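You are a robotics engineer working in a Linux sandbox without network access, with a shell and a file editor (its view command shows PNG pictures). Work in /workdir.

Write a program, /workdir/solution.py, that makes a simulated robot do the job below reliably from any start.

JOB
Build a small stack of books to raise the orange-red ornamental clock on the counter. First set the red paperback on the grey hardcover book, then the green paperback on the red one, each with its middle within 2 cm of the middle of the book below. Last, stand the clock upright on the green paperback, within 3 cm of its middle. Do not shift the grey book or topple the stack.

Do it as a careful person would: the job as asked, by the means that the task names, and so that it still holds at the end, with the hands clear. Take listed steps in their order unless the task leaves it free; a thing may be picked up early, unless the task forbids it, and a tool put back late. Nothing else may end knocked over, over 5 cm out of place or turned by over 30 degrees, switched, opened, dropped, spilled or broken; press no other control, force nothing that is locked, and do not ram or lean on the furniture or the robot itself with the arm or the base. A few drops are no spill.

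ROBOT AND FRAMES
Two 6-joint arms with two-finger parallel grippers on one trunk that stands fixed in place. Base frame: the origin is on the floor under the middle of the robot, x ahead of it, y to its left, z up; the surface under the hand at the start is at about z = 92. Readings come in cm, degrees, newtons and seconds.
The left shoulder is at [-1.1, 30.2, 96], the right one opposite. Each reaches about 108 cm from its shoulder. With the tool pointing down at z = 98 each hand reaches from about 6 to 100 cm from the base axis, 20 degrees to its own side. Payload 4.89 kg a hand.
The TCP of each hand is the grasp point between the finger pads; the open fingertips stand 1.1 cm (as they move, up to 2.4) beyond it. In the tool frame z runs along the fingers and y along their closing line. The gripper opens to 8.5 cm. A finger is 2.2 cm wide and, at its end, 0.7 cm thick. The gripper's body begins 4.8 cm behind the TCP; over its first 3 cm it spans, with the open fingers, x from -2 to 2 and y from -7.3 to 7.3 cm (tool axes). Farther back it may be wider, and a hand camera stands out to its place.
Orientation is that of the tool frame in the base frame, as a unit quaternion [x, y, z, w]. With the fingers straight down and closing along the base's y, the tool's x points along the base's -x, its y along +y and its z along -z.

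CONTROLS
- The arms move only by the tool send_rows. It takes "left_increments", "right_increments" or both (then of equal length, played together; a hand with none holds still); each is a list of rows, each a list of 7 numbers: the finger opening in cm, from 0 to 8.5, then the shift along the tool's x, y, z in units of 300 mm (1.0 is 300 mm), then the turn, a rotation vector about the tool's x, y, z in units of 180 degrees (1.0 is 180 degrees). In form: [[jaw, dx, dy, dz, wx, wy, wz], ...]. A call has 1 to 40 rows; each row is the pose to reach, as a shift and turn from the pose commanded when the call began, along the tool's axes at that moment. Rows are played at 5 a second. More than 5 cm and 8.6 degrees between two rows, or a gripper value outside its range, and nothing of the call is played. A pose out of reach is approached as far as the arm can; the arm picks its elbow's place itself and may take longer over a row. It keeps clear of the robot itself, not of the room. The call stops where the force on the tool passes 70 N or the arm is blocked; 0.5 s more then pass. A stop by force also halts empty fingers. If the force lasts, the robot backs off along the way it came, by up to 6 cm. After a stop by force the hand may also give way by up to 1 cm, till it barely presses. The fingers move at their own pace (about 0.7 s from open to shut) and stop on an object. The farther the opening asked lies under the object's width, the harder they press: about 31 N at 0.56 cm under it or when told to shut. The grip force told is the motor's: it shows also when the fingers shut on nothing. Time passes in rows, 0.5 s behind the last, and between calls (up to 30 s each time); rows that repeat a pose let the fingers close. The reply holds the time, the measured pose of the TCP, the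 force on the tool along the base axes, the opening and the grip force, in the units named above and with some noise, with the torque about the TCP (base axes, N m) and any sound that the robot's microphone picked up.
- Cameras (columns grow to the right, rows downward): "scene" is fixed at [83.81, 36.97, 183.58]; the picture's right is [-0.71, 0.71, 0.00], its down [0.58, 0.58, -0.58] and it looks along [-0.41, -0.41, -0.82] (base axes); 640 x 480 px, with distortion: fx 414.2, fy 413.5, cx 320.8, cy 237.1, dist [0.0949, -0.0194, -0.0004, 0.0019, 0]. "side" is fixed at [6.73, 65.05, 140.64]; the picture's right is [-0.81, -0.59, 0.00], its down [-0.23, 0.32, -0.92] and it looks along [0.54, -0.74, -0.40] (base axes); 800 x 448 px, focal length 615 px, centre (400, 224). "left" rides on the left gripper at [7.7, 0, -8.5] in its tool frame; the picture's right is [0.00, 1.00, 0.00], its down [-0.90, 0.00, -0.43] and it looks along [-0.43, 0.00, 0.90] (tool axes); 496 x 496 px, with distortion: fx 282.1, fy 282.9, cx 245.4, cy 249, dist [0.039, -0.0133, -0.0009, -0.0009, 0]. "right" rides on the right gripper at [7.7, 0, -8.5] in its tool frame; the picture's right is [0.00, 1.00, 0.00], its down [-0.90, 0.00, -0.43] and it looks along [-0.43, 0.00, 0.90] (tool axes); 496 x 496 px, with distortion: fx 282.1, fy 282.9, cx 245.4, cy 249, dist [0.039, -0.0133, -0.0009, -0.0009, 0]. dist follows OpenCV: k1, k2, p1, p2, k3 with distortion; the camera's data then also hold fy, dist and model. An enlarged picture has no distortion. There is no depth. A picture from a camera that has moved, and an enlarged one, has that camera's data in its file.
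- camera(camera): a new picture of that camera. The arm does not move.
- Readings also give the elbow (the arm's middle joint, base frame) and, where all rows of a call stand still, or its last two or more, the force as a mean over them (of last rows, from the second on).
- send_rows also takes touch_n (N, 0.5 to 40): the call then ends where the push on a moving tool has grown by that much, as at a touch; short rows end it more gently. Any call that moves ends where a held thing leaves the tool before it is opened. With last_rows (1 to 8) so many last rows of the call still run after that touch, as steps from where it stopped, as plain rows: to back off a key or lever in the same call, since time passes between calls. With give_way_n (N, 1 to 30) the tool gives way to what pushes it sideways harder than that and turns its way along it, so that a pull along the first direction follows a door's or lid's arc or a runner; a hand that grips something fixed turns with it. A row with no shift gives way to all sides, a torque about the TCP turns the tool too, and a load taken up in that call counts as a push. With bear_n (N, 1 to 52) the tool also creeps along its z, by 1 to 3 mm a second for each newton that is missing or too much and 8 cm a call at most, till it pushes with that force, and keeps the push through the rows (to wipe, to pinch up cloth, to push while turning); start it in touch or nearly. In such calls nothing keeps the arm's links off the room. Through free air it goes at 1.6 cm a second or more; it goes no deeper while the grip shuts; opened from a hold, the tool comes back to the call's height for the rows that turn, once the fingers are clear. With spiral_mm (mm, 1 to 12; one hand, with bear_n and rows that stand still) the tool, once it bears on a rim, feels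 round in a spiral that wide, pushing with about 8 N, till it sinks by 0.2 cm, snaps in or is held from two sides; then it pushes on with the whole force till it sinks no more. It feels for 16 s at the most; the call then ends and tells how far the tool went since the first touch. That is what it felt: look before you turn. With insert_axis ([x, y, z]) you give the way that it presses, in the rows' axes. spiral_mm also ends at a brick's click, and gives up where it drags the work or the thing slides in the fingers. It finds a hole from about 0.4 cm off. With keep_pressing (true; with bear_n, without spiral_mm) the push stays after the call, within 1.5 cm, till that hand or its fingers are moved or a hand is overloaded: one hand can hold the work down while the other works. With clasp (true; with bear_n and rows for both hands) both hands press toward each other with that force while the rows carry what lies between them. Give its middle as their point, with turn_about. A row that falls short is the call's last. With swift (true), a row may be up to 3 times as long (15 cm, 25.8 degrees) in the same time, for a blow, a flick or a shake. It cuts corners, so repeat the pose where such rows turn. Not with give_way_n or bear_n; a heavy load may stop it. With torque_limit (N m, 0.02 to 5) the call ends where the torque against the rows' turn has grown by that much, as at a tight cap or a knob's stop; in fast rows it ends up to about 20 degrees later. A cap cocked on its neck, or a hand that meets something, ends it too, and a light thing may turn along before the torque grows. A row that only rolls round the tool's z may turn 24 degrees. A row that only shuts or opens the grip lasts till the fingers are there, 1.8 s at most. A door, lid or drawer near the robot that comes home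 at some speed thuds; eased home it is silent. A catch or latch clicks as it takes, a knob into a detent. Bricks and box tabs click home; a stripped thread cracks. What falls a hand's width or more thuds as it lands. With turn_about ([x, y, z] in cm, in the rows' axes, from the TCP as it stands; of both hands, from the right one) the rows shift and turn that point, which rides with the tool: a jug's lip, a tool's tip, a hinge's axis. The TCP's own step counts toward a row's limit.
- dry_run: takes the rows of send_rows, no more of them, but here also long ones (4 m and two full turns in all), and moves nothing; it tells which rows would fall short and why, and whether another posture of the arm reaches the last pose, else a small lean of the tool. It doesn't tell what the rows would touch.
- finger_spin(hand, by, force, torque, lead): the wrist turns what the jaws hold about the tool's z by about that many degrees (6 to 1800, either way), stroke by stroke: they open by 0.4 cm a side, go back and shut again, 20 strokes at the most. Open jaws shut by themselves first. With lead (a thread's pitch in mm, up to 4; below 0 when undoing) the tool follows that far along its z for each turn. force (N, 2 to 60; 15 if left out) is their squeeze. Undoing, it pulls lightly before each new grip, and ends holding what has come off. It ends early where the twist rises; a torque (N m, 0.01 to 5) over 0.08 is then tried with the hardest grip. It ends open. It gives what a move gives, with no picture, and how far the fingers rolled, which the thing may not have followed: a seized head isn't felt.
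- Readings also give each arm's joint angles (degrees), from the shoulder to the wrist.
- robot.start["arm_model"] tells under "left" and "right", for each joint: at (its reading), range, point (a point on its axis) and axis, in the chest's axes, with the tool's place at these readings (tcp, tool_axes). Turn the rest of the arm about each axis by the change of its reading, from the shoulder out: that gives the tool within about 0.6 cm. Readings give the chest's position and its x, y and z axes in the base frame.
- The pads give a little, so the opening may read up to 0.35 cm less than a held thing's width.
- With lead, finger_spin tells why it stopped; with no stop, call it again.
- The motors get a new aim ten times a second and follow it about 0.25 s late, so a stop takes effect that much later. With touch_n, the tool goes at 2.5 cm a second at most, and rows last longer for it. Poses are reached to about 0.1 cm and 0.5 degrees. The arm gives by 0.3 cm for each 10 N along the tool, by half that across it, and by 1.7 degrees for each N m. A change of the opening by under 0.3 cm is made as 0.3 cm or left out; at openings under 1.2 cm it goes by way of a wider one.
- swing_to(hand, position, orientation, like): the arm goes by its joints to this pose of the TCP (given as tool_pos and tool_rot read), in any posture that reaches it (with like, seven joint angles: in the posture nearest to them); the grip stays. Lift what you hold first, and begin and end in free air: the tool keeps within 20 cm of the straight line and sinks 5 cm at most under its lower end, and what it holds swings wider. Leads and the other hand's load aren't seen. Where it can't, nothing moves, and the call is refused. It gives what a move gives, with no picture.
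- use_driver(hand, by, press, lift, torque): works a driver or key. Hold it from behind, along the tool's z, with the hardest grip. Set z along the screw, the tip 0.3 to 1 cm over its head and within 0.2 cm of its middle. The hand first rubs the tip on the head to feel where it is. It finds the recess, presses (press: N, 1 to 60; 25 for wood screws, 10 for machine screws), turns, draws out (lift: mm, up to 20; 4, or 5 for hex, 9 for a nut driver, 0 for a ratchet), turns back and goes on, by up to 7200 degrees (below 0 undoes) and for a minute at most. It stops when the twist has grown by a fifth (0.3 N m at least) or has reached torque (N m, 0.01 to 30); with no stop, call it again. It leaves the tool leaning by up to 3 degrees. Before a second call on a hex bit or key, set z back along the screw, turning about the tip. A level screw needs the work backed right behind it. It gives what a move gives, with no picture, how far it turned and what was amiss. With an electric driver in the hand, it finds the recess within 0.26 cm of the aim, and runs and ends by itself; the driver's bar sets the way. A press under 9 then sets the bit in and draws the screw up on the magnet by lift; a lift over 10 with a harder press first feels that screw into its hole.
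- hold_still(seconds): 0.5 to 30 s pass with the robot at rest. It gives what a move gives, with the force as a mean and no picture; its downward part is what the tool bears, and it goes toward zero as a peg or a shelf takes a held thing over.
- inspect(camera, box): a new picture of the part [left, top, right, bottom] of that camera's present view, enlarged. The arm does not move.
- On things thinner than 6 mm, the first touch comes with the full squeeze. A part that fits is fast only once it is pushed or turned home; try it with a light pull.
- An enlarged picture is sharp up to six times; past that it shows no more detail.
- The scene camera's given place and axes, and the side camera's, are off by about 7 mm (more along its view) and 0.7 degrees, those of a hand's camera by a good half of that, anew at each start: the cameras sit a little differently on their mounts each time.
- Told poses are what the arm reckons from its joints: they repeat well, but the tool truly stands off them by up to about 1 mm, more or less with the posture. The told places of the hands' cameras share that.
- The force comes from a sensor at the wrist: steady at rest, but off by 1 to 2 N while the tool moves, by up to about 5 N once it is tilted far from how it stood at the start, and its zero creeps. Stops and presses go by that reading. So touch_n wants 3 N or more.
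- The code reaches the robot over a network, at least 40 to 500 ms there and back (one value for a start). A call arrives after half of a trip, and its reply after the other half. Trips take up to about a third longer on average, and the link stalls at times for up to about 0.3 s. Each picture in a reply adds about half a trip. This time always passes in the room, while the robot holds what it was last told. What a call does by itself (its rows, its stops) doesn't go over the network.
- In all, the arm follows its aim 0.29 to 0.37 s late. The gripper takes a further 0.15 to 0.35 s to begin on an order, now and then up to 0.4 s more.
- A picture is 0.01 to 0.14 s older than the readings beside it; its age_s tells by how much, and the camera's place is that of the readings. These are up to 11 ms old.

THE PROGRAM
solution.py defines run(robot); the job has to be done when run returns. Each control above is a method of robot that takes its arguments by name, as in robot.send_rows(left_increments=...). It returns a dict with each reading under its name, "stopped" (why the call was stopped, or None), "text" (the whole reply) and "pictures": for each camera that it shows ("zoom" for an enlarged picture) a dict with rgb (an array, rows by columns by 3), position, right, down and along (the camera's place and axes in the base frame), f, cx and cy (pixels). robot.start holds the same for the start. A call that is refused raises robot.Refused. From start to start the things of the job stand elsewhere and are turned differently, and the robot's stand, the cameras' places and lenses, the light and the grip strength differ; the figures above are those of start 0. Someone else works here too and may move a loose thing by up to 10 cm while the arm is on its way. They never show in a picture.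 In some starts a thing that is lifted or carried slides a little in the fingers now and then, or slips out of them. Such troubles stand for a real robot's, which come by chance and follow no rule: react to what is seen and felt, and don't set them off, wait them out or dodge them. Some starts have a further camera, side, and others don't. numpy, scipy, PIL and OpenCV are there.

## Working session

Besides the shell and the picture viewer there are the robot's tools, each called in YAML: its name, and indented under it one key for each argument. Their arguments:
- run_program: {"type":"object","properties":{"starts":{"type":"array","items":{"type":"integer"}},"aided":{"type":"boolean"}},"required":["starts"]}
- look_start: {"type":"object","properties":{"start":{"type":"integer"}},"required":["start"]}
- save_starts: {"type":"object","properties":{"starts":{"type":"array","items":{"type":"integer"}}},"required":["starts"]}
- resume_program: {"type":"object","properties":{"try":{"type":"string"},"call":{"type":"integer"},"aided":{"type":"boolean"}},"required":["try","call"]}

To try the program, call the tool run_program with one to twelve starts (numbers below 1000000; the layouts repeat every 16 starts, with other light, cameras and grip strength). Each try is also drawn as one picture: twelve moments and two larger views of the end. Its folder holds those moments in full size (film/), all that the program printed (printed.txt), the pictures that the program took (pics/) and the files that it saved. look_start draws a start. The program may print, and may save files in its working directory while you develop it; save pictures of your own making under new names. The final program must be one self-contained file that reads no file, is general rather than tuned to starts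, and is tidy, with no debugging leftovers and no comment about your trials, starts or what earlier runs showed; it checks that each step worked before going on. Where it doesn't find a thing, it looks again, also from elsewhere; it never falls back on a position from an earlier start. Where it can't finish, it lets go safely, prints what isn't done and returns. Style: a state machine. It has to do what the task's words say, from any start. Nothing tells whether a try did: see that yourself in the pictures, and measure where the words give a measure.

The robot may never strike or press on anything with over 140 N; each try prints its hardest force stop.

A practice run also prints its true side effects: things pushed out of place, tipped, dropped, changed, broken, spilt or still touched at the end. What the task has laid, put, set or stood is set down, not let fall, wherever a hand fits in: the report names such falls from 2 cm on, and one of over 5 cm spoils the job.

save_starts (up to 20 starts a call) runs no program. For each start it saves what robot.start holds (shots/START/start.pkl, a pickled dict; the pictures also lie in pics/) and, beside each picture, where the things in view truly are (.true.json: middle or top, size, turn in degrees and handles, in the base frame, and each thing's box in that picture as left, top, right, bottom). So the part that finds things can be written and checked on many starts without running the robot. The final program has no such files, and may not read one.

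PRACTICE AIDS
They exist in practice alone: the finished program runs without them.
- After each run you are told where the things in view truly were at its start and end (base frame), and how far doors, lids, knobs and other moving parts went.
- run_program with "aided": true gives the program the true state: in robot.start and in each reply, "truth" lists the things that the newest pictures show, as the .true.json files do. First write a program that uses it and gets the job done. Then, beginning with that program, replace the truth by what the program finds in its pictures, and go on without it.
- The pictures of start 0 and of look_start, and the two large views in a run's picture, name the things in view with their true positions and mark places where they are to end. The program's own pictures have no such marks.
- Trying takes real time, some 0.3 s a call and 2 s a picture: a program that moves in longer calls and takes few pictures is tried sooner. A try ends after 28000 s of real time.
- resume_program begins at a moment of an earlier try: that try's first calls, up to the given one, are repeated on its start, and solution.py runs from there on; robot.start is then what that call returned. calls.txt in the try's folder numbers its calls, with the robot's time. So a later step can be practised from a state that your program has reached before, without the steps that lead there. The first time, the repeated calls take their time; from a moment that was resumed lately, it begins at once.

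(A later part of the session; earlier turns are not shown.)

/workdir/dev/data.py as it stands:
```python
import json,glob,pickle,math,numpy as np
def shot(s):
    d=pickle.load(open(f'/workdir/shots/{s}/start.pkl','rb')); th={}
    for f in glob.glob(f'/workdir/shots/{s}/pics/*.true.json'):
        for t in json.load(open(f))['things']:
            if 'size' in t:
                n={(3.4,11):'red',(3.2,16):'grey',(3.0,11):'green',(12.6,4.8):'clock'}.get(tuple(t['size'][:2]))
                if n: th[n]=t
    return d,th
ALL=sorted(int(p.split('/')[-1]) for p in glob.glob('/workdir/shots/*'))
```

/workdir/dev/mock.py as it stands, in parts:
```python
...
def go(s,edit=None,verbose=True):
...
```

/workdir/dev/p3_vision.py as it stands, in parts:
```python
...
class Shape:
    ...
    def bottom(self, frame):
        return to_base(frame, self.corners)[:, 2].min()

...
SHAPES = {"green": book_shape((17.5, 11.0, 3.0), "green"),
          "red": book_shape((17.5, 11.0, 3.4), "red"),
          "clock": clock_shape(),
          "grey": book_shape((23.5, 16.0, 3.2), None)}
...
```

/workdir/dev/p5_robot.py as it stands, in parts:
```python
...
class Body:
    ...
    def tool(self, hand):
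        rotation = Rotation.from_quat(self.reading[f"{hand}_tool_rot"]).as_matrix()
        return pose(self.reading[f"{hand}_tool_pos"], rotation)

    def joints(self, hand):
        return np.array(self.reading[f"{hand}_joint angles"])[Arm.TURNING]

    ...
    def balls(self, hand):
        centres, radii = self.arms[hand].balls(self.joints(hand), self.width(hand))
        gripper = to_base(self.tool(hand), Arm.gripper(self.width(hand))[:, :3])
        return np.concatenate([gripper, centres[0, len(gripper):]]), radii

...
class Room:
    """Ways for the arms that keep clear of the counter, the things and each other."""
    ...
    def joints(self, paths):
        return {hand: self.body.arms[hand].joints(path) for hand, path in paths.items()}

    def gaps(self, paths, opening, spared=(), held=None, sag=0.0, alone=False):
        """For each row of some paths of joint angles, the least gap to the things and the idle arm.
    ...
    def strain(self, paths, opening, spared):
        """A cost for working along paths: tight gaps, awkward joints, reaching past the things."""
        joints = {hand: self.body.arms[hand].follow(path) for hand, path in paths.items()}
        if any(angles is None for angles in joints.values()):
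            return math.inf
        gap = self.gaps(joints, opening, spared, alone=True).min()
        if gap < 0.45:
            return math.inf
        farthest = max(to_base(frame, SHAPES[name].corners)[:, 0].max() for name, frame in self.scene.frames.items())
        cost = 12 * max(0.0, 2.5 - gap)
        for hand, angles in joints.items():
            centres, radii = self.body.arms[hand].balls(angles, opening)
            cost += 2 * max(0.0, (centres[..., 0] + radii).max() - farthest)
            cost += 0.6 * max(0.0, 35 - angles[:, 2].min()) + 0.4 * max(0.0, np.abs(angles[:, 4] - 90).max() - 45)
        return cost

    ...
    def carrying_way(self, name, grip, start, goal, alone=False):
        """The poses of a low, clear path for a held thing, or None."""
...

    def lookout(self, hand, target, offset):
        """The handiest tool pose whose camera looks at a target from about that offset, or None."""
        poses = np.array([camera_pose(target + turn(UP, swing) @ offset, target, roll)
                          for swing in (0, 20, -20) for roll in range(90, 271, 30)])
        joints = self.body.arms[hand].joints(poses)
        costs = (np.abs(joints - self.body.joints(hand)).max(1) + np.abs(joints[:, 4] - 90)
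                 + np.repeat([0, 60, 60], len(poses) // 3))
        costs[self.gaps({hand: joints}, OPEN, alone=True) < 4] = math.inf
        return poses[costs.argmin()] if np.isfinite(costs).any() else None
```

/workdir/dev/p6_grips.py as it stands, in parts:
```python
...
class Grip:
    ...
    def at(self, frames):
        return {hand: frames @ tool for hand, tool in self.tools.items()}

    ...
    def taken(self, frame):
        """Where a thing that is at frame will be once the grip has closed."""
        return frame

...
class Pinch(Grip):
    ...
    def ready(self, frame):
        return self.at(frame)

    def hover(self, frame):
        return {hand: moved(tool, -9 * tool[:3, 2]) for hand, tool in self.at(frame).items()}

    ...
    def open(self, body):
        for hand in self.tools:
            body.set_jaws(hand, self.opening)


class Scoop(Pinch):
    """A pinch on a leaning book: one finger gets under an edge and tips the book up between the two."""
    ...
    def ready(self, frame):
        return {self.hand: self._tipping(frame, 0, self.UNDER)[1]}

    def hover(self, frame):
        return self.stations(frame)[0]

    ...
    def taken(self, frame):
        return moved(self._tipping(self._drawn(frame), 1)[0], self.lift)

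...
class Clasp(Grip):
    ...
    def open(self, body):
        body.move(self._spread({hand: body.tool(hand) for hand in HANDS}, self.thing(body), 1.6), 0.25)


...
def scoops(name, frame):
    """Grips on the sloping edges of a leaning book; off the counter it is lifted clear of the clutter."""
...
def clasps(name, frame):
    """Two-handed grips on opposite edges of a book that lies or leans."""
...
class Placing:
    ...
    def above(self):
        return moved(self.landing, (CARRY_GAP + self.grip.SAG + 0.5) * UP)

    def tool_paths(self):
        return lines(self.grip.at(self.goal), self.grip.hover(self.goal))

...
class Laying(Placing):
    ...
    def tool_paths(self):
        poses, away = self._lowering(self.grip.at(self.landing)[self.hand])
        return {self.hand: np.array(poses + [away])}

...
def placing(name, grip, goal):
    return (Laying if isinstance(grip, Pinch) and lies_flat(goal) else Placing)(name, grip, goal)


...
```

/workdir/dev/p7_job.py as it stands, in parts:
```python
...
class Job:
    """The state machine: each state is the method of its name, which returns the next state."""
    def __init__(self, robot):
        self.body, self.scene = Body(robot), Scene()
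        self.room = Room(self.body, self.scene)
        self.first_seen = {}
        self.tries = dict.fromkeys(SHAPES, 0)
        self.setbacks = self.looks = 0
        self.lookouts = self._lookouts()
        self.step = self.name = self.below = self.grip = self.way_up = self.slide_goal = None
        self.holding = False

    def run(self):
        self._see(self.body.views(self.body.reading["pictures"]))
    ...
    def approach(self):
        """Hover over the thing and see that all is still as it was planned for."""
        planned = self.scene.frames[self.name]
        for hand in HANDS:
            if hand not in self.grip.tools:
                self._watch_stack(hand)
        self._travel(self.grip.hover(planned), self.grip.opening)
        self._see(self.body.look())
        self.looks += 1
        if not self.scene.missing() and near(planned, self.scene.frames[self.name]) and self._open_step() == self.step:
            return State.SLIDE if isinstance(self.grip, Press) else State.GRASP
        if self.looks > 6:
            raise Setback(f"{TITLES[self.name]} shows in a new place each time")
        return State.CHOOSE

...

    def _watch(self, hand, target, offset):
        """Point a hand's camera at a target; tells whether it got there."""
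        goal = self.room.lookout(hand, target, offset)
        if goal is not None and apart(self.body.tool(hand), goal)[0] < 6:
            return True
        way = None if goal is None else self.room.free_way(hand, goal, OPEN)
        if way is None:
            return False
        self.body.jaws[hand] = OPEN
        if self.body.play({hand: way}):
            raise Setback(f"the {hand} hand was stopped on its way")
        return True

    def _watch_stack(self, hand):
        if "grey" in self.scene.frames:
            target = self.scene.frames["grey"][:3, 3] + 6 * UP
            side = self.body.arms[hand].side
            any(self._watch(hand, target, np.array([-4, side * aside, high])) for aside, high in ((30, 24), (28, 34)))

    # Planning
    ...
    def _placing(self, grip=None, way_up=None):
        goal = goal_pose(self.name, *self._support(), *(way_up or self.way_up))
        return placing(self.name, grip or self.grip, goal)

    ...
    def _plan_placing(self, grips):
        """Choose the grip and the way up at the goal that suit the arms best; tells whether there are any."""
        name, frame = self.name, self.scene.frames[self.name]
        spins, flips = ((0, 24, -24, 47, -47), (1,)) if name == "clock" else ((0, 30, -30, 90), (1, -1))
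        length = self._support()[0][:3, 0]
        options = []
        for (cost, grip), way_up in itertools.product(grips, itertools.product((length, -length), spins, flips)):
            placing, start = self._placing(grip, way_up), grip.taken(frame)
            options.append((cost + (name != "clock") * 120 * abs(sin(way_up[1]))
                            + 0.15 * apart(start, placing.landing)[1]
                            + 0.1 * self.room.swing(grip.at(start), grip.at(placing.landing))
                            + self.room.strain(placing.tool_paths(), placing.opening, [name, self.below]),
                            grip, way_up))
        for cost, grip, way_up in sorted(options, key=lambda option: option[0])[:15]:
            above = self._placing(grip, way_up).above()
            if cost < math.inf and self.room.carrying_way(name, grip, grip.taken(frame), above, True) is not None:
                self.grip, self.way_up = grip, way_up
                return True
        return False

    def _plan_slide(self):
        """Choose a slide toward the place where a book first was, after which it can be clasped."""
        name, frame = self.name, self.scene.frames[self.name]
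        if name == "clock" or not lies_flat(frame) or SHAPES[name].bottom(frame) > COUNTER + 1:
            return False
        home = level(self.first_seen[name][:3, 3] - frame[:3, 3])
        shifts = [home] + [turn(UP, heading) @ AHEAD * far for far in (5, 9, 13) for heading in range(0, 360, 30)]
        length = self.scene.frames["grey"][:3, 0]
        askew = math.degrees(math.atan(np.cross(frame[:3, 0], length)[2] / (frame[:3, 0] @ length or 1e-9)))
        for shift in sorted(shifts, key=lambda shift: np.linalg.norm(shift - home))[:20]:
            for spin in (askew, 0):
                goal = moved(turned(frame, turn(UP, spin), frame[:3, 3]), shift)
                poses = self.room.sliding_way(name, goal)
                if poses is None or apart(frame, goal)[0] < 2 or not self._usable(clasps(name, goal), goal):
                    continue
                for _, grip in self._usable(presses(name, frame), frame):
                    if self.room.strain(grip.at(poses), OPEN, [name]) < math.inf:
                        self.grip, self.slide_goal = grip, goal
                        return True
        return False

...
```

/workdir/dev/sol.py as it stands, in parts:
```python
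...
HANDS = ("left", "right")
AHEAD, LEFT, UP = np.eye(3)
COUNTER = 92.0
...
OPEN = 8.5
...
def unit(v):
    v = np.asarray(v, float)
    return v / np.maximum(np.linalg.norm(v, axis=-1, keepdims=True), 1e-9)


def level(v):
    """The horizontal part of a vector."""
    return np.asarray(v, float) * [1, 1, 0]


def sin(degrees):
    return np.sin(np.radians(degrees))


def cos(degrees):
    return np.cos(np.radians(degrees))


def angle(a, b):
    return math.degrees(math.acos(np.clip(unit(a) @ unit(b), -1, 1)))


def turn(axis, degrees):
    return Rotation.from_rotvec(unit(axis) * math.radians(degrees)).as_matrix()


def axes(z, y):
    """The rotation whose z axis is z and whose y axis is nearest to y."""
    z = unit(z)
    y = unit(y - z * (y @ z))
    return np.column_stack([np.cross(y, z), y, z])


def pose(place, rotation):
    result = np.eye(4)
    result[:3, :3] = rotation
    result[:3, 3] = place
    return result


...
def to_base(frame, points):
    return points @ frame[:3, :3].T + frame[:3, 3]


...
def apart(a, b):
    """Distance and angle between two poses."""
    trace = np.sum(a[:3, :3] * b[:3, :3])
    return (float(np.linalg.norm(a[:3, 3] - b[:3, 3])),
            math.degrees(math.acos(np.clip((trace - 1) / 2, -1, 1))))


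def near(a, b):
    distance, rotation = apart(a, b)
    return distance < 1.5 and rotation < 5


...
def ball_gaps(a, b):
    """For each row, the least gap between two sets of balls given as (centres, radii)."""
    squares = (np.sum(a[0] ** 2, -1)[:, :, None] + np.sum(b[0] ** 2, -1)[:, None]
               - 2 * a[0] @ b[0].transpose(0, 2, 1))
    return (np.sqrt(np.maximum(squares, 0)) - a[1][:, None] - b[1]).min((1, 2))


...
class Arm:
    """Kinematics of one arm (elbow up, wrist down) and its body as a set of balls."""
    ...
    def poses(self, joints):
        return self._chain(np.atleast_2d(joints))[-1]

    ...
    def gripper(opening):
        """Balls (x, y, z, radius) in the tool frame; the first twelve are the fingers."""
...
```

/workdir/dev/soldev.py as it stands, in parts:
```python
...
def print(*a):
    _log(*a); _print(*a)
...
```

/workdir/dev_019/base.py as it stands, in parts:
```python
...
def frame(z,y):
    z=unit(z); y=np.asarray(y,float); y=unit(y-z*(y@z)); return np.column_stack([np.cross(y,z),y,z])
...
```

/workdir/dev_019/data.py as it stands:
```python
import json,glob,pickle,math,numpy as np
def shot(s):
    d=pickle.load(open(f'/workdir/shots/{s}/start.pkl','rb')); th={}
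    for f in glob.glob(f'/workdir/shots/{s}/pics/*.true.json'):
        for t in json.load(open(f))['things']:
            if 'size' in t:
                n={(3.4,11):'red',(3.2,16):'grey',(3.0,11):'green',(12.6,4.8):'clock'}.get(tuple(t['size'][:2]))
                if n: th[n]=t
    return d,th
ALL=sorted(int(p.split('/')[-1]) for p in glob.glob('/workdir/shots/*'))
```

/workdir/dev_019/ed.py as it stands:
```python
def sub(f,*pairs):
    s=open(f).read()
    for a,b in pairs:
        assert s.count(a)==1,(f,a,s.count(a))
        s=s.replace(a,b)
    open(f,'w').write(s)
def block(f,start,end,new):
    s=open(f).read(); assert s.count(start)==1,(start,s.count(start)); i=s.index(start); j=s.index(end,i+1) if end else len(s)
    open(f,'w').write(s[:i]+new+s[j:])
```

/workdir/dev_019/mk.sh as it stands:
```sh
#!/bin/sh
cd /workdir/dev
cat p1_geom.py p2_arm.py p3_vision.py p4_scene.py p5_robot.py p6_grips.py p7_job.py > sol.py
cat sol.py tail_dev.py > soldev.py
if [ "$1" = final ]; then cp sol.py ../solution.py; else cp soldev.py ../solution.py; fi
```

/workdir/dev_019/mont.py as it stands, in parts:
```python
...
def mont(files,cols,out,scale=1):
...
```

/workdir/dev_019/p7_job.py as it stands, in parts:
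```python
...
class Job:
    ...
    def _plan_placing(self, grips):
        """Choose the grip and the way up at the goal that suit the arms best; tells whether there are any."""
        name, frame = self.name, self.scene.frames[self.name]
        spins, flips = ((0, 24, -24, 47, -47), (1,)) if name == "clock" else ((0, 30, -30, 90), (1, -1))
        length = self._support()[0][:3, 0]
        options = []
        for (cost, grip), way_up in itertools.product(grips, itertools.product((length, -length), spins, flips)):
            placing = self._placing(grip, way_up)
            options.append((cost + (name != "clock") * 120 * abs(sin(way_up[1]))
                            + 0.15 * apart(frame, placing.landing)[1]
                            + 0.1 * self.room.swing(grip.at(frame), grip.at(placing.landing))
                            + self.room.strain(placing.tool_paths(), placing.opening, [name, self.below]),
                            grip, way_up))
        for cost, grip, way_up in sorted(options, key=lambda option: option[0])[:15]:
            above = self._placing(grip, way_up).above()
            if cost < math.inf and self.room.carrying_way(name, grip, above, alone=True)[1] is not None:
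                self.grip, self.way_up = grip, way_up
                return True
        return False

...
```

```bash
cd /workdir/dev && cat > t10.py <<'E'
from mock import *
c0=Room.carrying_way
def c(s,name,grip,start,goal,alone=False):
    r=c0(s,name,grip,start,goal,alone)
    if r is None and not alone:
        print('   alone?',c0(s,name,grip,start,goal,True) is not None,[ (h,s.body.tool(h)[:3,3].round(0),s.body.joints(h).round(0)) for h in HANDS],start[:3,3],goal[:3,3], s.body.arms['right'].joints(grip.at(goal)['right']).round(0))
    return r
Room.carrying_way=c
t0=Job._travel
def t(s,goals,o):
    try: t0(s,goals,o)
    except Setback:
        for h,g in goals.items(): print('  ',h,s.body.tool(h)[:3,3].round(0),s.body.joints(h).round(0),'->',g[:3,3].round(0),s.body.arms[h].joints(g).round(0),'gap',s.room.gaps({h:s.body.arms[h].joints(g)},o),s.room.gaps({h:s.body.arms[h].joints(g)},o,alone=True),s.room.gaps({h:s.body.joints(h)[None]},o))
        sys.exit()
Job._travel=t
go(6)
E
python3 t10.py
```

```text
  plan 2.8s red grey Scoop ['right'] cost 20.0 (0, -1) [-0.62 -0.79 -0.  ] land [ 0.   -0.82 -0.57]
   alone? True [('left', array([ 49.,  18., 117.]), array([ -9.,   4.,  89.,  54.,  46., -30.])), ('right', array([  65., -101.,  110.]), array([-42.,  42.,  57., 122., 137.,  -6.]))] [  62.00136891 -102.0165578   107.46685052] [ 48.7         -5.1697437  104.74722888] [[ 43.  39.  52.  47. 127.  58.]]
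CARRY: there is no clear way for the red paperback
  plan 2.7s red grey Pinch ['right'] cost 0.0 (0, -1) [-0.29 -0.72 -0.63] land [ 0.   -0.82 -0.57]
  plan 0.4s green red Clasp ['left', 'right'] cost 4.009137594713567 (0, 1) [-0.02 -0.5  -0.87] [ 0.01  0.34 -0.94] land [ 0.   -0.5  -0.87] [-0.    0.34 -0.94]
   left [ 49.  18. 117.] [ -9.   4.  89.  54.  46. -30.] -> [ 59.  26. 101.] [[-11.   8. 105. 105.  61.  76.]] gap [1.79669685] [5.40705848] [-4.7149822]
   right [ 49.   5. 108.] [ 47.  46.  37.  43. 121.  59.] -> [ 58.  10. 101.] [[ 29.  27.  80. 118.  73. 122.]] gap [5.39233047] [5.39233047] [-4.7149822]
```

```bash
cd /workdir/dev && python3 - <<'E'
from ed import *
sub('p5_robot.py',
('''        """A cost for working along paths: tight gaps, awkward joints, reaching past the things."""''',
 '''        """A cost for working along paths: tight gaps, awkward joints, reaching past or round the things."""'''),
('''            centres, radii = self.body.arms[hand].balls(angles, opening)
            cost += 2 * max(0.0, (centres[..., 0] + radii).max() - farthest)
''','''            arm = self.body.arms[hand]
            centres, radii = arm.balls(angles, opening)
            cost += 2 * max(0.0, (centres[..., 0] + radii).max() - farthest)
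            cost += max(0.0, (-arm.side * centres[..., 1]).max() - 15)
'''),
('''    def lookout(self, hand, target, offset):
        """The handiest tool pose whose camera looks at a target from about that offset, or None."""
''','''    def lookout(self, hand, target, offset, course):
        """The handiest tool pose whose camera looks at a target from about that offset, or None.

        It keeps clear of the other arm along its course.
        """
'''),
('''        return poses[costs.argmin()] if''','''        for angles in self.joints(course).values():
            other = "left" if hand == "right" else "right"
            centres, radii = self.body.arms[other].balls(np.nan_to_num(angles), OPEN)
            swept = centres.reshape(1, -1, 3), np.tile(radii, len(centres))
            costs[ball_gaps(self.body.arms[hand].balls(np.nan_to_num(joints), OPEN), swept) < 5] = math.inf
        return poses[costs.argmin()] if'''))
sub('p5_robot.py',('''        for angles in self.joints(course).values():
            other = "left" if hand == "right" else "right"
''','''        for other, angles in self.joints(course).items():
'''))
sub('p7_job.py',
('''        self.holding = False

    def run''','''        self.course, self.holding = {}, False

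    def run'''),
('''            if hand not in self.grip.tools:
                self._watch_stack(hand)
''','''            if hand not in self.grip.tools:
                self._watch_stack(hand, self.course)
'''),
('''    def _watch(self, hand, target, offset):''','''    def _watch(self, hand, target, offset, course=None):'''),
('''        goal = self.room.lookout(hand, target, offset)
        if goal is not None and apart(self.body.tool(hand), goal)[0] < 6:
''','''        goal = self.room.lookout(hand, target, offset, course or {})
        if goal is not None and near(self.body.tool(hand), goal):
'''),
('''    def _watch_stack(self, hand):''','''    def _watch_stack(self, hand, course=None):'''),
('''            any(self._watch(hand, target, np.array([-4, side * aside, high])) for aside, high in ((30, 24), (28, 34)))
''','''            any(self._watch(hand, target, np.array([-4, side * aside, high]), course)
                for aside, high in ((30, 24), (28, 34), (44, 32), (60, 36)))
'''),
('''            above = self._placing(grip, way_up).above()
            if cost < math.inf and self.room.carrying_way(name, grip, grip.taken(frame), above, True) is not None:
                self.grip, self.way_up = grip, way_up
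''','''            placing = self._placing(grip, way_up)
            way = self.room.carrying_way(name, grip, grip.taken(frame), placing.above(), alone=True)
            if cost < math.inf and way is not None:
                self.grip, self.way_up = grip, way_up
                self.course = {hand: np.concatenate([[grip.hover(frame)[hand]], grip.at(way)[hand], tools])[::2]
                               for hand, tools in placing.tool_paths().items()}
'''),
('''self.grip, self.slide_goal = grip, goal''','''self.grip, self.slide_goal, self.course = grip, goal, grip.at(poses[::4])'''))
E
./mk.sh; python3 mock.py 6 0 1 2 3 4 5 7 | cut -c1-150
```

```text
  plan 3.0s red grey Scoop ['right'] cost 24.0 (0, -1) [0.74 0.67 0.06] land [ 0.17  0.81 -0.56]
  plan 0.4s green red Clasp ['left', 'right'] cost 4.009137594713567 (0, 1) [-0.02 -0.5  -0.87] [ 0.01  0.34 -0.94] land [ 0.   -0.5  -0.87] [-0.    0
  plan 0.3s clock green Pinch ['right'] cost 0.0 (47, 1) [ 0.  0. -1.] land [ 0.  0. -1.]
done: the red paperback is on the grey hardcover, 0.0 cm from its middle
done: the green paperback is on the red paperback, 0.0 cm from its middle
done: the clock is on the green paperback, 0.0 cm from its middle
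6 rows 655 calls 52 6.4s
  plan 0.8s red grey Pinch ['right'] cost 0.0 (0, 1) [ 0.  0. -1.] land [ 0.82  0.   -0.57]
  plan 0.4s green red Clasp ['left', 'right'] cost 4.009137594713567 (0, 1) [-0.02 -0.5  -0.87] [ 0.01  0.34 -0.94] land [ 0.   -0.5  -0.87] [-0.    0
  plan 0.4s clock green Pinch ['right'] cost 0.0 (47, 1) [ 0.  0. -1.] land [ 0.  0. -1.]
done: the red paperback is on the grey hardcover, 0.0 cm from its middle
done: the green paperback is on the red paperback, 0.0 cm from its middle
done: the clock is on the green paperback, 0.0 cm from its middle
0 rows 521 calls 43 3.2s
  plan 0.8s red grey Pinch ['right'] cost 0.0 (0, 1) [ 0.  0. -1.] land [ 0.82  0.   -0.57]
  plan 0.4s green red Clasp ['left', 'right'] cost 4.009137594713567 (0, 1) [-0.02 -0.5  -0.87] [ 0.01  0.34 -0.94] land [-0.   -0.5  -0.87] [ 0.    0
  plan 0.3s clock green Pinch ['right'] cost 0.0 (47, 1) [ 0.  0. -1.] land [ 0.  0. -1.]
done: the red paperback is on the grey hardcover, 0.0 cm from its middle
done: the green paperback is on the red paperback, 0.0 cm from its middle
done: the clock is on the green paperback, 0.0 cm from its middle
1 rows 540 calls 43 3.0s
  plan 0.7s red grey Pinch ['right'] cost 0.0 (0, 1) [ 0.  0. -1.] land [ 0.82  0.   -0.57]
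  plan 0.3s green red Clasp ['left', 'right'] cost 4.009137594713567 (0, 1) [-0.02 -0.5  -0.87] [ 0.01  0.34 -0.94] land [-0.   -0.5  -0.87] [ 0.    0
  plan 0.3s clock green Pinch ['right'] cost 0.0 (47, 1) [ 0.  0. -1.] land [ 0.  0. -1.]
done: the red paperback is on the grey hardcover, 0.0 cm from its middle
done: the green paperback is on the red paperback, 0.0 cm from its middle
done: the clock is on the green paperback, 0.0 cm from its middle
2 rows 525 calls 42 2.5s
  plan 0.7s red grey Pinch ['right'] cost 0.0 (0, 1) [ 0.  0. -1.] land [ 0.82  0.   -0.57]
  plan 0.4s green red Clasp ['left', 'right'] cost 4.009137594713567 (0, 1) [-0.02 -0.5  -0.87] [ 0.01  0.34 -0.94] land [ 0.   -0.5  -0.87] [-0.    0
  plan 0.2s clock green Pinch ['right'] cost 9.600000000000001 (47, 1) [ 0.13  0.39 -0.91] land [ 0.28  0.3  -0.91]
done: the red paperback is on the grey hardcover, 0.0 cm from its middle
done: the green paperback is on the red paperback, 0.0 cm from its middle
done: the clock is on the green paperback, 0.0 cm from its middle
3 rows 542 calls 43 2.9s
  plan 0.8s red grey Pinch ['right'] cost 0.0 (0, 1) [ 0.  0. -1.] land [ 0.82  0.   -0.57]
  plan 0.2s green red Clasp ['left', 'right'] cost 4.009137594713567 (0, 1) [-0.02 -0.5  -0.87] [ 0.01  0.34 -0.94] land [ 0.   -0.5  -0.87] [-0.    0
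  plan 0.2s clock green Pinch ['right'] cost 14.4 (47, 1) [ 0.18  0.56 -0.81] land [ 0.4   0.43 -0.81]
done: the red paperback is on the grey hardcover, 0.0 cm from its middle
done: the green paperback is on the red paperback, 0.0 cm from its middle
done: the clock is on the green paperback, 0.0 cm from its middle
4 rows 562 calls 42 2.6s
  plan 0.8s red grey Pinch ['right'] cost 0.0 (0, 1) [ 0.  0. -1.] land [ 0.82  0.   -0.57]
  plan 0.4s green red Clasp ['left', 'right'] cost 4.009137594713567 (0, 1) [-0.02 -0.5  -0.87] [ 0.01  0.34 -0.94] land [ 0.   -0.5  -0.87] [-0.    0
  plan 0.3s clock green Pinch ['right'] cost 14.4 (47, 1) [ 0.18  0.56 -0.81] land [ 0.4   0.43 -0.81]
done: the red paperback is on the grey hardcover, 0.0 cm from its middle
done: the green paperback is on the red paperback, 0.0 cm from its middle
done: the clock is on the green paperback, 0.0 cm from its middle
5 rows 537 calls 43 3.1s
  plan 0.8s red grey Pinch ['right'] cost 0.0 (0, 1) [ 0.  0. -1.] land [ 0.82  0.   -0.57]
  plan 0.4s green red Clasp ['left', 'right'] cost 4.009137594713567 (0, 1) [-0.02 -0.5  -0.87] [ 0.01  0.34 -0.94] land [ 0.   -0.5  -0.87] [-0.    0
  plan 0.3s clock green Pinch ['right'] cost 0.0 (47, 1) [ 0.  0. -1.] land [ 0.  0. -1.]
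done: the red paperback is on the grey hardcover, 0.0 cm from its middle
done: the green paperback is on the red paperback, 0.0 cm from its middle
done: the clock is on the green paperback, 0.0 cm from its middle
7 rows 545 calls 43 3.1s
```

```bash
cd /workdir/dev && python3 - <<'E'
from ed import *
block('p6_grips.py','def scoops(name, frame):','def clasps(','''def scoops(name, frame):
    """Grips on the edges of a leaning book.

    Off the counter there may be clutter: the hand then comes from the robot's side and lifts the book high.
    """
    half, upward = SHAPES[name].half, UP * np.sign(frame[2, 2])
    if name == "clock" or not 0.7 < abs(frame[2, 2]) < cos(12):
        return
    rise, dislike = (18, 0.8) if SHAPES[name].bottom(frame) < COUNTER - 2 else (4, 0.0)
    for hand, outward, lean, flip, shift, retreat in itertools.product(
            HANDS, (AHEAD, -AHEAD, LEFT, -LEFT), (0, 10, -10, 20, -20), (1, -1), range(-4, 5), (0.1, 0.35, 0.6)):
        place = outward * (np.abs(outward) @ half - 1.8) + shift * np.cross(UP, outward)
        tool = pose(place, axes(turn(UP, lean) @ -outward, flip * UP))
        back = frame[:3, :3] @ (upward * sin(Scoop.SLOPE) - tool[:3, 2] * cos(Scoop.SLOPE))
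        cost = (10 + 0.4 * abs(lean) + 4 * abs(shift) + 20 * retreat
                + dislike * angle(frame[:3, :3] @ outward, -level(frame[:3, 3])))
        yield Scoop(hand, tool, half, outward, upward, rise * (UP + retreat * unit(level(back))), cost)


''')
E
./mk.sh; cat > t10.py <<'E'
from mock import *
p0=Job._plan_placing
def p(s,grips):
    r=p0(s,grips)
    if isinstance(s.grip,Scoop):
        F=s.scene.frames['red']
        for c,g in grips[:6]+[(0,s.grip)]:
            t=g.ready(F)['right']; print('%.1f'%c,g.tool[:3,3].round(1),g.lift.round(1),t[:3,3].round(1),'z',t[:3,2].round(2),'x',t[:3,0].round(2),s.body.arms['right'].joints(t).round(0))
        b=Arm.gripper(8.5); print(np.c_[to_base(t,b[:,:3]),b[:,3]].round(1))
    return r
Job._plan_placing=p
go(6)
E
python3 t10.py | cut -c1-150
```

```text
78.3 [-2.   3.7  0. ] [ 0.7  1.7 18. ] [  65.  -104.    86.6] z [-0.29 -0.72 -0.63] x [-0.75  0.58 -0.33] [[-44.  58.  64. 147. 136.  -8.]]
81.7 [-2.   3.7  0. ] [ 0.4  1.8 18. ] [  65.  -104.    86.6] z [-0.15 -0.81 -0.57] x [-0.78  0.45 -0.43] [[-44.  58.  71. 167. 133. -18.]]
83.5 [-3.   3.7  0. ] [ 0.7  1.7 18. ] [  65.8 -104.6   86.9] z [-0.29 -0.72 -0.63] x [-0.75  0.58 -0.33] [[-44.  59.  61. 145. 136.  -8.]]
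83.7 [-2.   3.7  0. ] [ 0.4  1.8 18. ] [  65.  -104.    86.6] z [-0.15 -0.81 -0.57] x [ 0.78 -0.45  0.43] [[-44.  58.  71. 167. 133. 162.]]
85.7 [-3.   3.7  0. ] [ 0.4  1.8 18. ] [  65.8 -104.6   86.9] z [-0.15 -0.81 -0.57] x [-0.78  0.45 -0.43] [[-44.  59.  68. 166. 133. -18.]]
86.2 [-2.   3.7  0. ] [ 0.1  1.8 18. ] [  65.  -104.    86.6] z [-0.01 -0.88 -0.48] x [-0.8   0.3  -0.52] [[-45.  59.  75. 186. 129. -27.]]
0.0 [-2.   3.7  0. ] [ 0.7  1.7 18. ] [  65.  -104.    86.6] z [-0.29 -0.72 -0.63] x [-0.75  0.58 -0.33] [[-44.  58.  64. 147. 136.  -8.]]
[[  62.5 -106.5   89.7    0.6]
 [  62.8 -105.6   90.4    0.6]
 [  63.2 -104.8   91.1    0.6]
 [  61.7 -105.8   89.3    0.6]
 [  62.  -105.    90.     0.6]
 [  62.4 -104.1   90.8    0.6]
 [  68.1 -103.    83.2    0.6]
 [  68.4 -102.1   83.9    0.6]
 [  68.7 -101.3   84.7    0.6]
 [  67.2 -102.3   82.8    0.6]
 [  67.6 -101.5   83.6    0.6]
 [  67.9 -100.6   84.3    0.6]
 [  62.8 -103.1   93.3    1.7]
 [  63.9 -100.6   95.1    1.9]
 [  69.7  -98.8   85.2    1.7]
 [  70.4  -96.6   87.5    1.9]
 [  67.2  -98.7   91.3    2.6]
 [  68.2  -96.1   93.5    4. ]
 [  70.1  -98.5   93.9    2.4]
 [  61.7  -92.3   90.     2.2]
 [  64.2  -92.5   92.1    2. ]]
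  plan 3.0s red grey Scoop ['right'] cost 75.04801500414669 (0, -1) [-0.62 -0.79 -0.  ] land [ 0.   -0.82 -0.57]
  plan 0.4s green red Clasp ['left', 'right'] cost 4.009137594713567 (0, 1) [-0.02 -0.5  -0.87] [ 0.01  0.34 -0.94] land [ 0.   -0.5  -0.87] [-0.    0
  plan 0.3s clock green Pinch ['right'] cost 0.0 (47, 1) [ 0.  0. -1.] land [ 0.  0. -1.]
done: the red paperback is on the grey hardcover, 0.0 cm from its middle
done: the green paperback is on the red paperback, 0.0 cm from its middle
done: the clock is on the green paperback, 0.0 cm from its middle
6 rows 681 calls 54 6.2s
```

run_program:
  starts: [6]
  aided: true

```text
start 6: the program ran to its end; ended at 492 s after 185 calls; force stops 0; side effects: tester arm was changed; picture: runs/021_start6/film.png
truly, at the start (base frame, cm): paperback middle [62.2, -104.3, 86.4], turned 142.0 degrees; book middle [48.7, -4.0, 93.6], turned -180.0 degrees; paperback middle [58.7, 18.0, 93.5], turned 178.0 degrees; ceramic clock middle [74.6, -40.8, 101.3], turned -108.0 degrees
truly, at the end (base frame, cm): paperback middle [61.3, -105.4, 86.4], turned 134.0 degrees; book middle [48.7, -4.0, 93.6], turned -180.0 degrees; paperback middle [58.7, 18.0, 93.5], turned 178.0 degrees; ceramic clock middle [74.6, -40.8, 101.3], turned -108.0 degrees; wash temperature dial middle [25.6, -22.1, 81.9], turned to -60.0 degrees (shut -60.0, open 60.0)
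truly, parts that move: tester plus contact arm turns from 0 (shut) to 100 (open) degrees: 100 at the start, -0 to 100 on the way, -0 at the end; tester button slides from 0 (shut) to 3 (open) mm: -0 at the start, -0 to -0 on the way, -0 at the end; charging dock switch turns from -25 (shut) to 25 (open) degrees: -25 at the start, -25 to -25 on the way, -25 at the end; galley faucet lever turns from 0 (shut) to 45 (open) degrees: 0 at the start, 0 to 0 on the way, 0 at the end; ultrasonic cleaner lid turns from 0 (shut) to 100 (open) degrees: -0 at the start, -0 to -0 on the way, -0 at the end; detergent drawer slides from 0 (shut) to 150 (open) mm: 0 at the start, 0 to 0 on the way, 0 at the end; wash temperature dial turns from -60 (shut) to 60 (open) degrees: -60 at the start, -60 to -60 on the way, -60 at the end
GRASP: the fingers met something on their way to the red paperback
GRASP: the fingers met something on their way to the red paperback
GRASP: the fingers met something on their way to the red paperback
GRASP: the fingers met something on their way to the red paperback
GRASP: the fingers met something on their way to the red paperback
GRASP: the fingers met something on their way to the red paperback
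not done: the red paperback is not on the middle of the grey hardcover
not done: the green paperback is not on the middle of the red paperback
not done: the clock is not on the middle of the green paperback
```

```bash
cd /workdir/runs && sed -n 1,50p 021_start6/log.txt | sed -E 's/green \([^|]*\| //; s/\| clock.*//' | cut -c1-230; grep -n "stopped" 021_start6/log.txt | cut -c1-130
```

```text
  see0 #0 6.7s red (62.4 -103.5 87.3) s19 q0.77/117 d3.56 e(0.2 0.8 0.9) 
CHOOSE None
EXAMINE red
  #1 t11.0 rows 17 r[61.26, -95.04, 114.65] F[-0.4, 0.6, 0.0] w8.53  
LOOK red
  see1 #5 4.2s red (61.8 -103.8 86.7) s19 q0.86/200 d0.72 e(-0.4 0.5 0.3) 
CHOOSE red
EXAMINE red
  #6 t19.1 rows 8 r[49.79, -104.38, 112.66] F[0.0, -0.9, -0.3] w8.53  
LOOK red
  see2 #10 4.7s red (61.8 -103.9 86.7) s19 q0.86/214 d0.72 e(-0.4 0.4 0.3) 
CHOOSE red
   plan 3.1s red grey Scoop ['right'] cost 79.31685976462656 (0, -1) [-0.48 -0.87  0.05]
APPROACH red
  #11 t35.0 rows 29 l[59.73, 29.31, 126.54] F[-0.7, -1.2, 0.7] w8.53  
  #12 t40.1 rows 21 r[65.77, -98.22, 107.52] F[-0.7, 0.3, 0.7] w8.53  
  see3 #16 5.2s red (61.6 -104.0 86.5) s19 q0.87/246 d0.62 e(-0.6 0.3 0.1) 
GRASP red
  #17 t47.9 rows 1 r[65.61, -98.38, 107.24] F[-0.5, 0.1, 0.9] w8.53  
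  #18 t56.1 rows 37 r[65.08, -100.13, 89.25] F[-0.7, 0.4, 1.2] w8.53  
  #19 t59.7 rows 9 r[64.13, -104.05, 89.88] F[-0.1, 0.9, -0.2] w8.53 stopped in row 9 (right hand): the arm was blocked (hand on something outside); the commanded pose is now the  ['the right wrist leant on something, up to 75 N',
GRASP: the fingers met something on their way to the red paperback
RECOVER red
  #20 t62.2 rows 8 r[64.71, -100.74, 96.04] F[-1.0, 0.8, 0.3] w8.53  ['hardest press of base, trunk or arm so far: 75 N', 'stops so far: 1']
  see4 #24 5.7s red (61.1 -104.6 86.4) s19 q0.85/253 d0.65 e(-0.3 0.9 0.0) 
WITHDRAW red
  #25 t71.6 rows 8 r[65.25, -97.55, 102.22] F[-0.5, 0.4, 0.1] w8.53  ['hardest press of base, trunk or arm so far: 75 N', 'stops so far: 1']
  #26 t75.5 rows 15 l[47.19, 15.94, 118.92] F[-0.1, -1.0, 0.5] w8.53  ['hardest press of base, trunk or arm so far: 75 N', 'stops so far: 1']
  #27 t84.2 rows 39 r[45.49, -23.42, 119.31] F[0.1, -0.9, -0.8] w8.53  ['hardest press of base, trunk or arm so far: 75 N', 'stops so far: 1']
LOOK red
  see5 #31 4.8s red (61.2 -104.6 86.4) s19 q0.84/206 d1.95 e(-0.2 0.9 -0.0) 
CHOOSE red
EXAMINE red
  #32 t97.6 rows 32 r[63.33, -92.69, 112.3] F[0.1, 1.0, 0.0] w8.53  ['hardest press of base, trunk or arm so far: 75 N', 'stops so far: 1']
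LOOK red
  see6 #36 4.4s red (61.0 -104.9 86.5) s19 q0.87/290 d0.66 e(-0.4 0.6 0.1) 
CHOOSE red
EXAMINE red
  #37 t106.0 rows 9 r[52.69, -102.86, 113.81] F[0.2, 0.1, 0.1] w8.53  ['hardest press of base, trunk or arm so far: 75 N', 'stops so far: 1']
LOOK red
  see7 #41 4.9s red (60.9 -105.1 86.4) s19 q0.88/266 d0.68 e(-0.5 0.4 0.0) 
CHOOSE red
   plan 2.8s red grey Scoop ['right'] cost 83.6143622025541 (0, -1) [-0.57 -0.82  0.06]
APPROACH red
  #42 t119.2 rows 16 l[60.14, 28.18, 126.42] F[0.2, -1.1, 0.7] w8.53  ['hardest press of base, trunk or arm so far: 75 N', 'stops so far: 1']
  #43 t123.7 rows 17 r[65.48, -99.85, 107.14] F[-0.5, 0.2, 0.7] w8.53  ['hardest press of base, trunk or arm so far: 75 N', 'stops so far: 1']
  see8 #47 5.4s red (60.8 -105.2 86.4) s19 q0.86/259 d0.63 e(-0.6 0.3 -0.0) 
GRASP red
  #48 t131.4 rows 1 r[65.32, -100.03, 107.15] F[-0.7, 0.3, 0.9] w8.53  ['hardest press of base, trunk or arm so far: 75 N', 'stops so far: 1']
  #49 t139.7 rows 37 r[64.86, -101.77, 89.81] F[-0.6, 0.5, 1.1] w8.53  ['the right wrist leant on something, up to 24 N', 'hardest press of base, trunk or arm so far: 75 N', 'stops so far: 1']
21:  #19 t59.7 rows 9 r[64.13, -104.05, 89.88] F[-0.1, 0.9, -0.2] w8.53 stopped in row 9 (right hand): the arm was blocked (hand o
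51:  #50 t141.6 rows 10 r[64.78, -103.31, 89.84] F[-0.6, 0.4, 0.4] w8.53 stopped in row 6 (right hand): the arm was blocked (hand 
79:  #79 t218.7 rows 37 r[64.79, -101.65, 89.65] F[-0.6, 0.5, 0.5] w8.53 stopped in row 37 (right hand): the force on the tool cha
80:  #80 t221.4 rows 10 r[63.77, -104.69, 88.0] F[-0.8, 0.1, 1.3] w8.53 stopped in row 10 (right hand): the force on the tool chan
110:  #111 t305.1 rows 10 r[64.01, -103.64, 87.96] F[-0.9, -0.3, 3.6] w8.5 stopped in row 8 (right hand): the force on the tool ch
140:  #142 t385.7 rows 10 r[64.11, -103.49, 88.0] F[-1.0, -0.6, 2.5] w8.5 stopped in row 7 (right hand): the force on the tool cha
170:  #173 t467.6 rows 9 r[63.94, -103.77, 87.98] F[-0.4, -1.2, 4.2] w8.5 stopped in row 7 (right hand): the force on the tool cha
```

View /workdir/runs/021_start6/film.png

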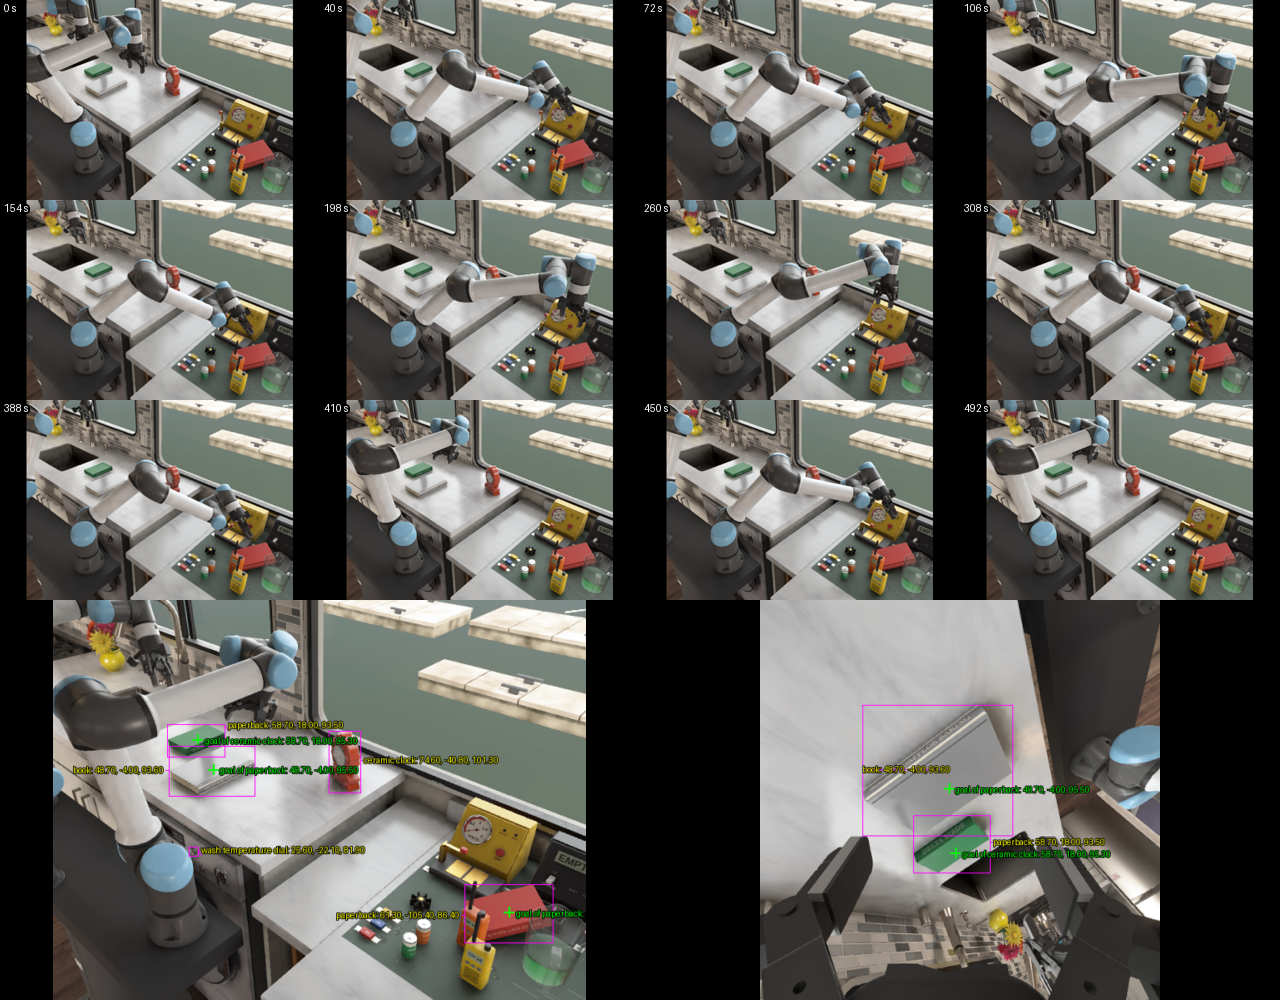

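```bash
cd /workdir/dev && ls ../runs/021_start6/pics/*right.png | head -5; python3 - <<'E'
import vis,mont
from PIL import Image
P='/workdir/runs/021_start6/pics/'
import glob
fs=sorted(glob.glob(P+'*_right.png'))[1:4]
ims=[Image.open(f) for f in fs]+[Image.open(P+'000_scene.png').crop((430,215,640,425)).resize((496,496),Image.BICUBIC)]
g=sorted(glob.glob(P+'*_scene.png'))
ims+=[Image.open(g[3]).crop((300,120,640,460)).resize((496,496),Image.BICUBIC),Image.open(g[4]).crop((300,120,640,460)).resize((496,496),Image.BICUBIC)]
mont.mont(ims,3,'/tmp/a.png'); print(fs)
E
```

```text
../runs/021_start6/pics/000_right.png
../runs/021_start6/pics/004_right.png
../runs/021_start6/pics/010_right.png
../runs/021_start6/pics/018_right.png
../runs/021_start6/pics/029_right.png
['/workdir/runs/021_start6/pics/004_right.png', '/workdir/runs/021_start6/pics/010_right.png', '/workdir/runs/021_start6/pics/018_right.png']
```

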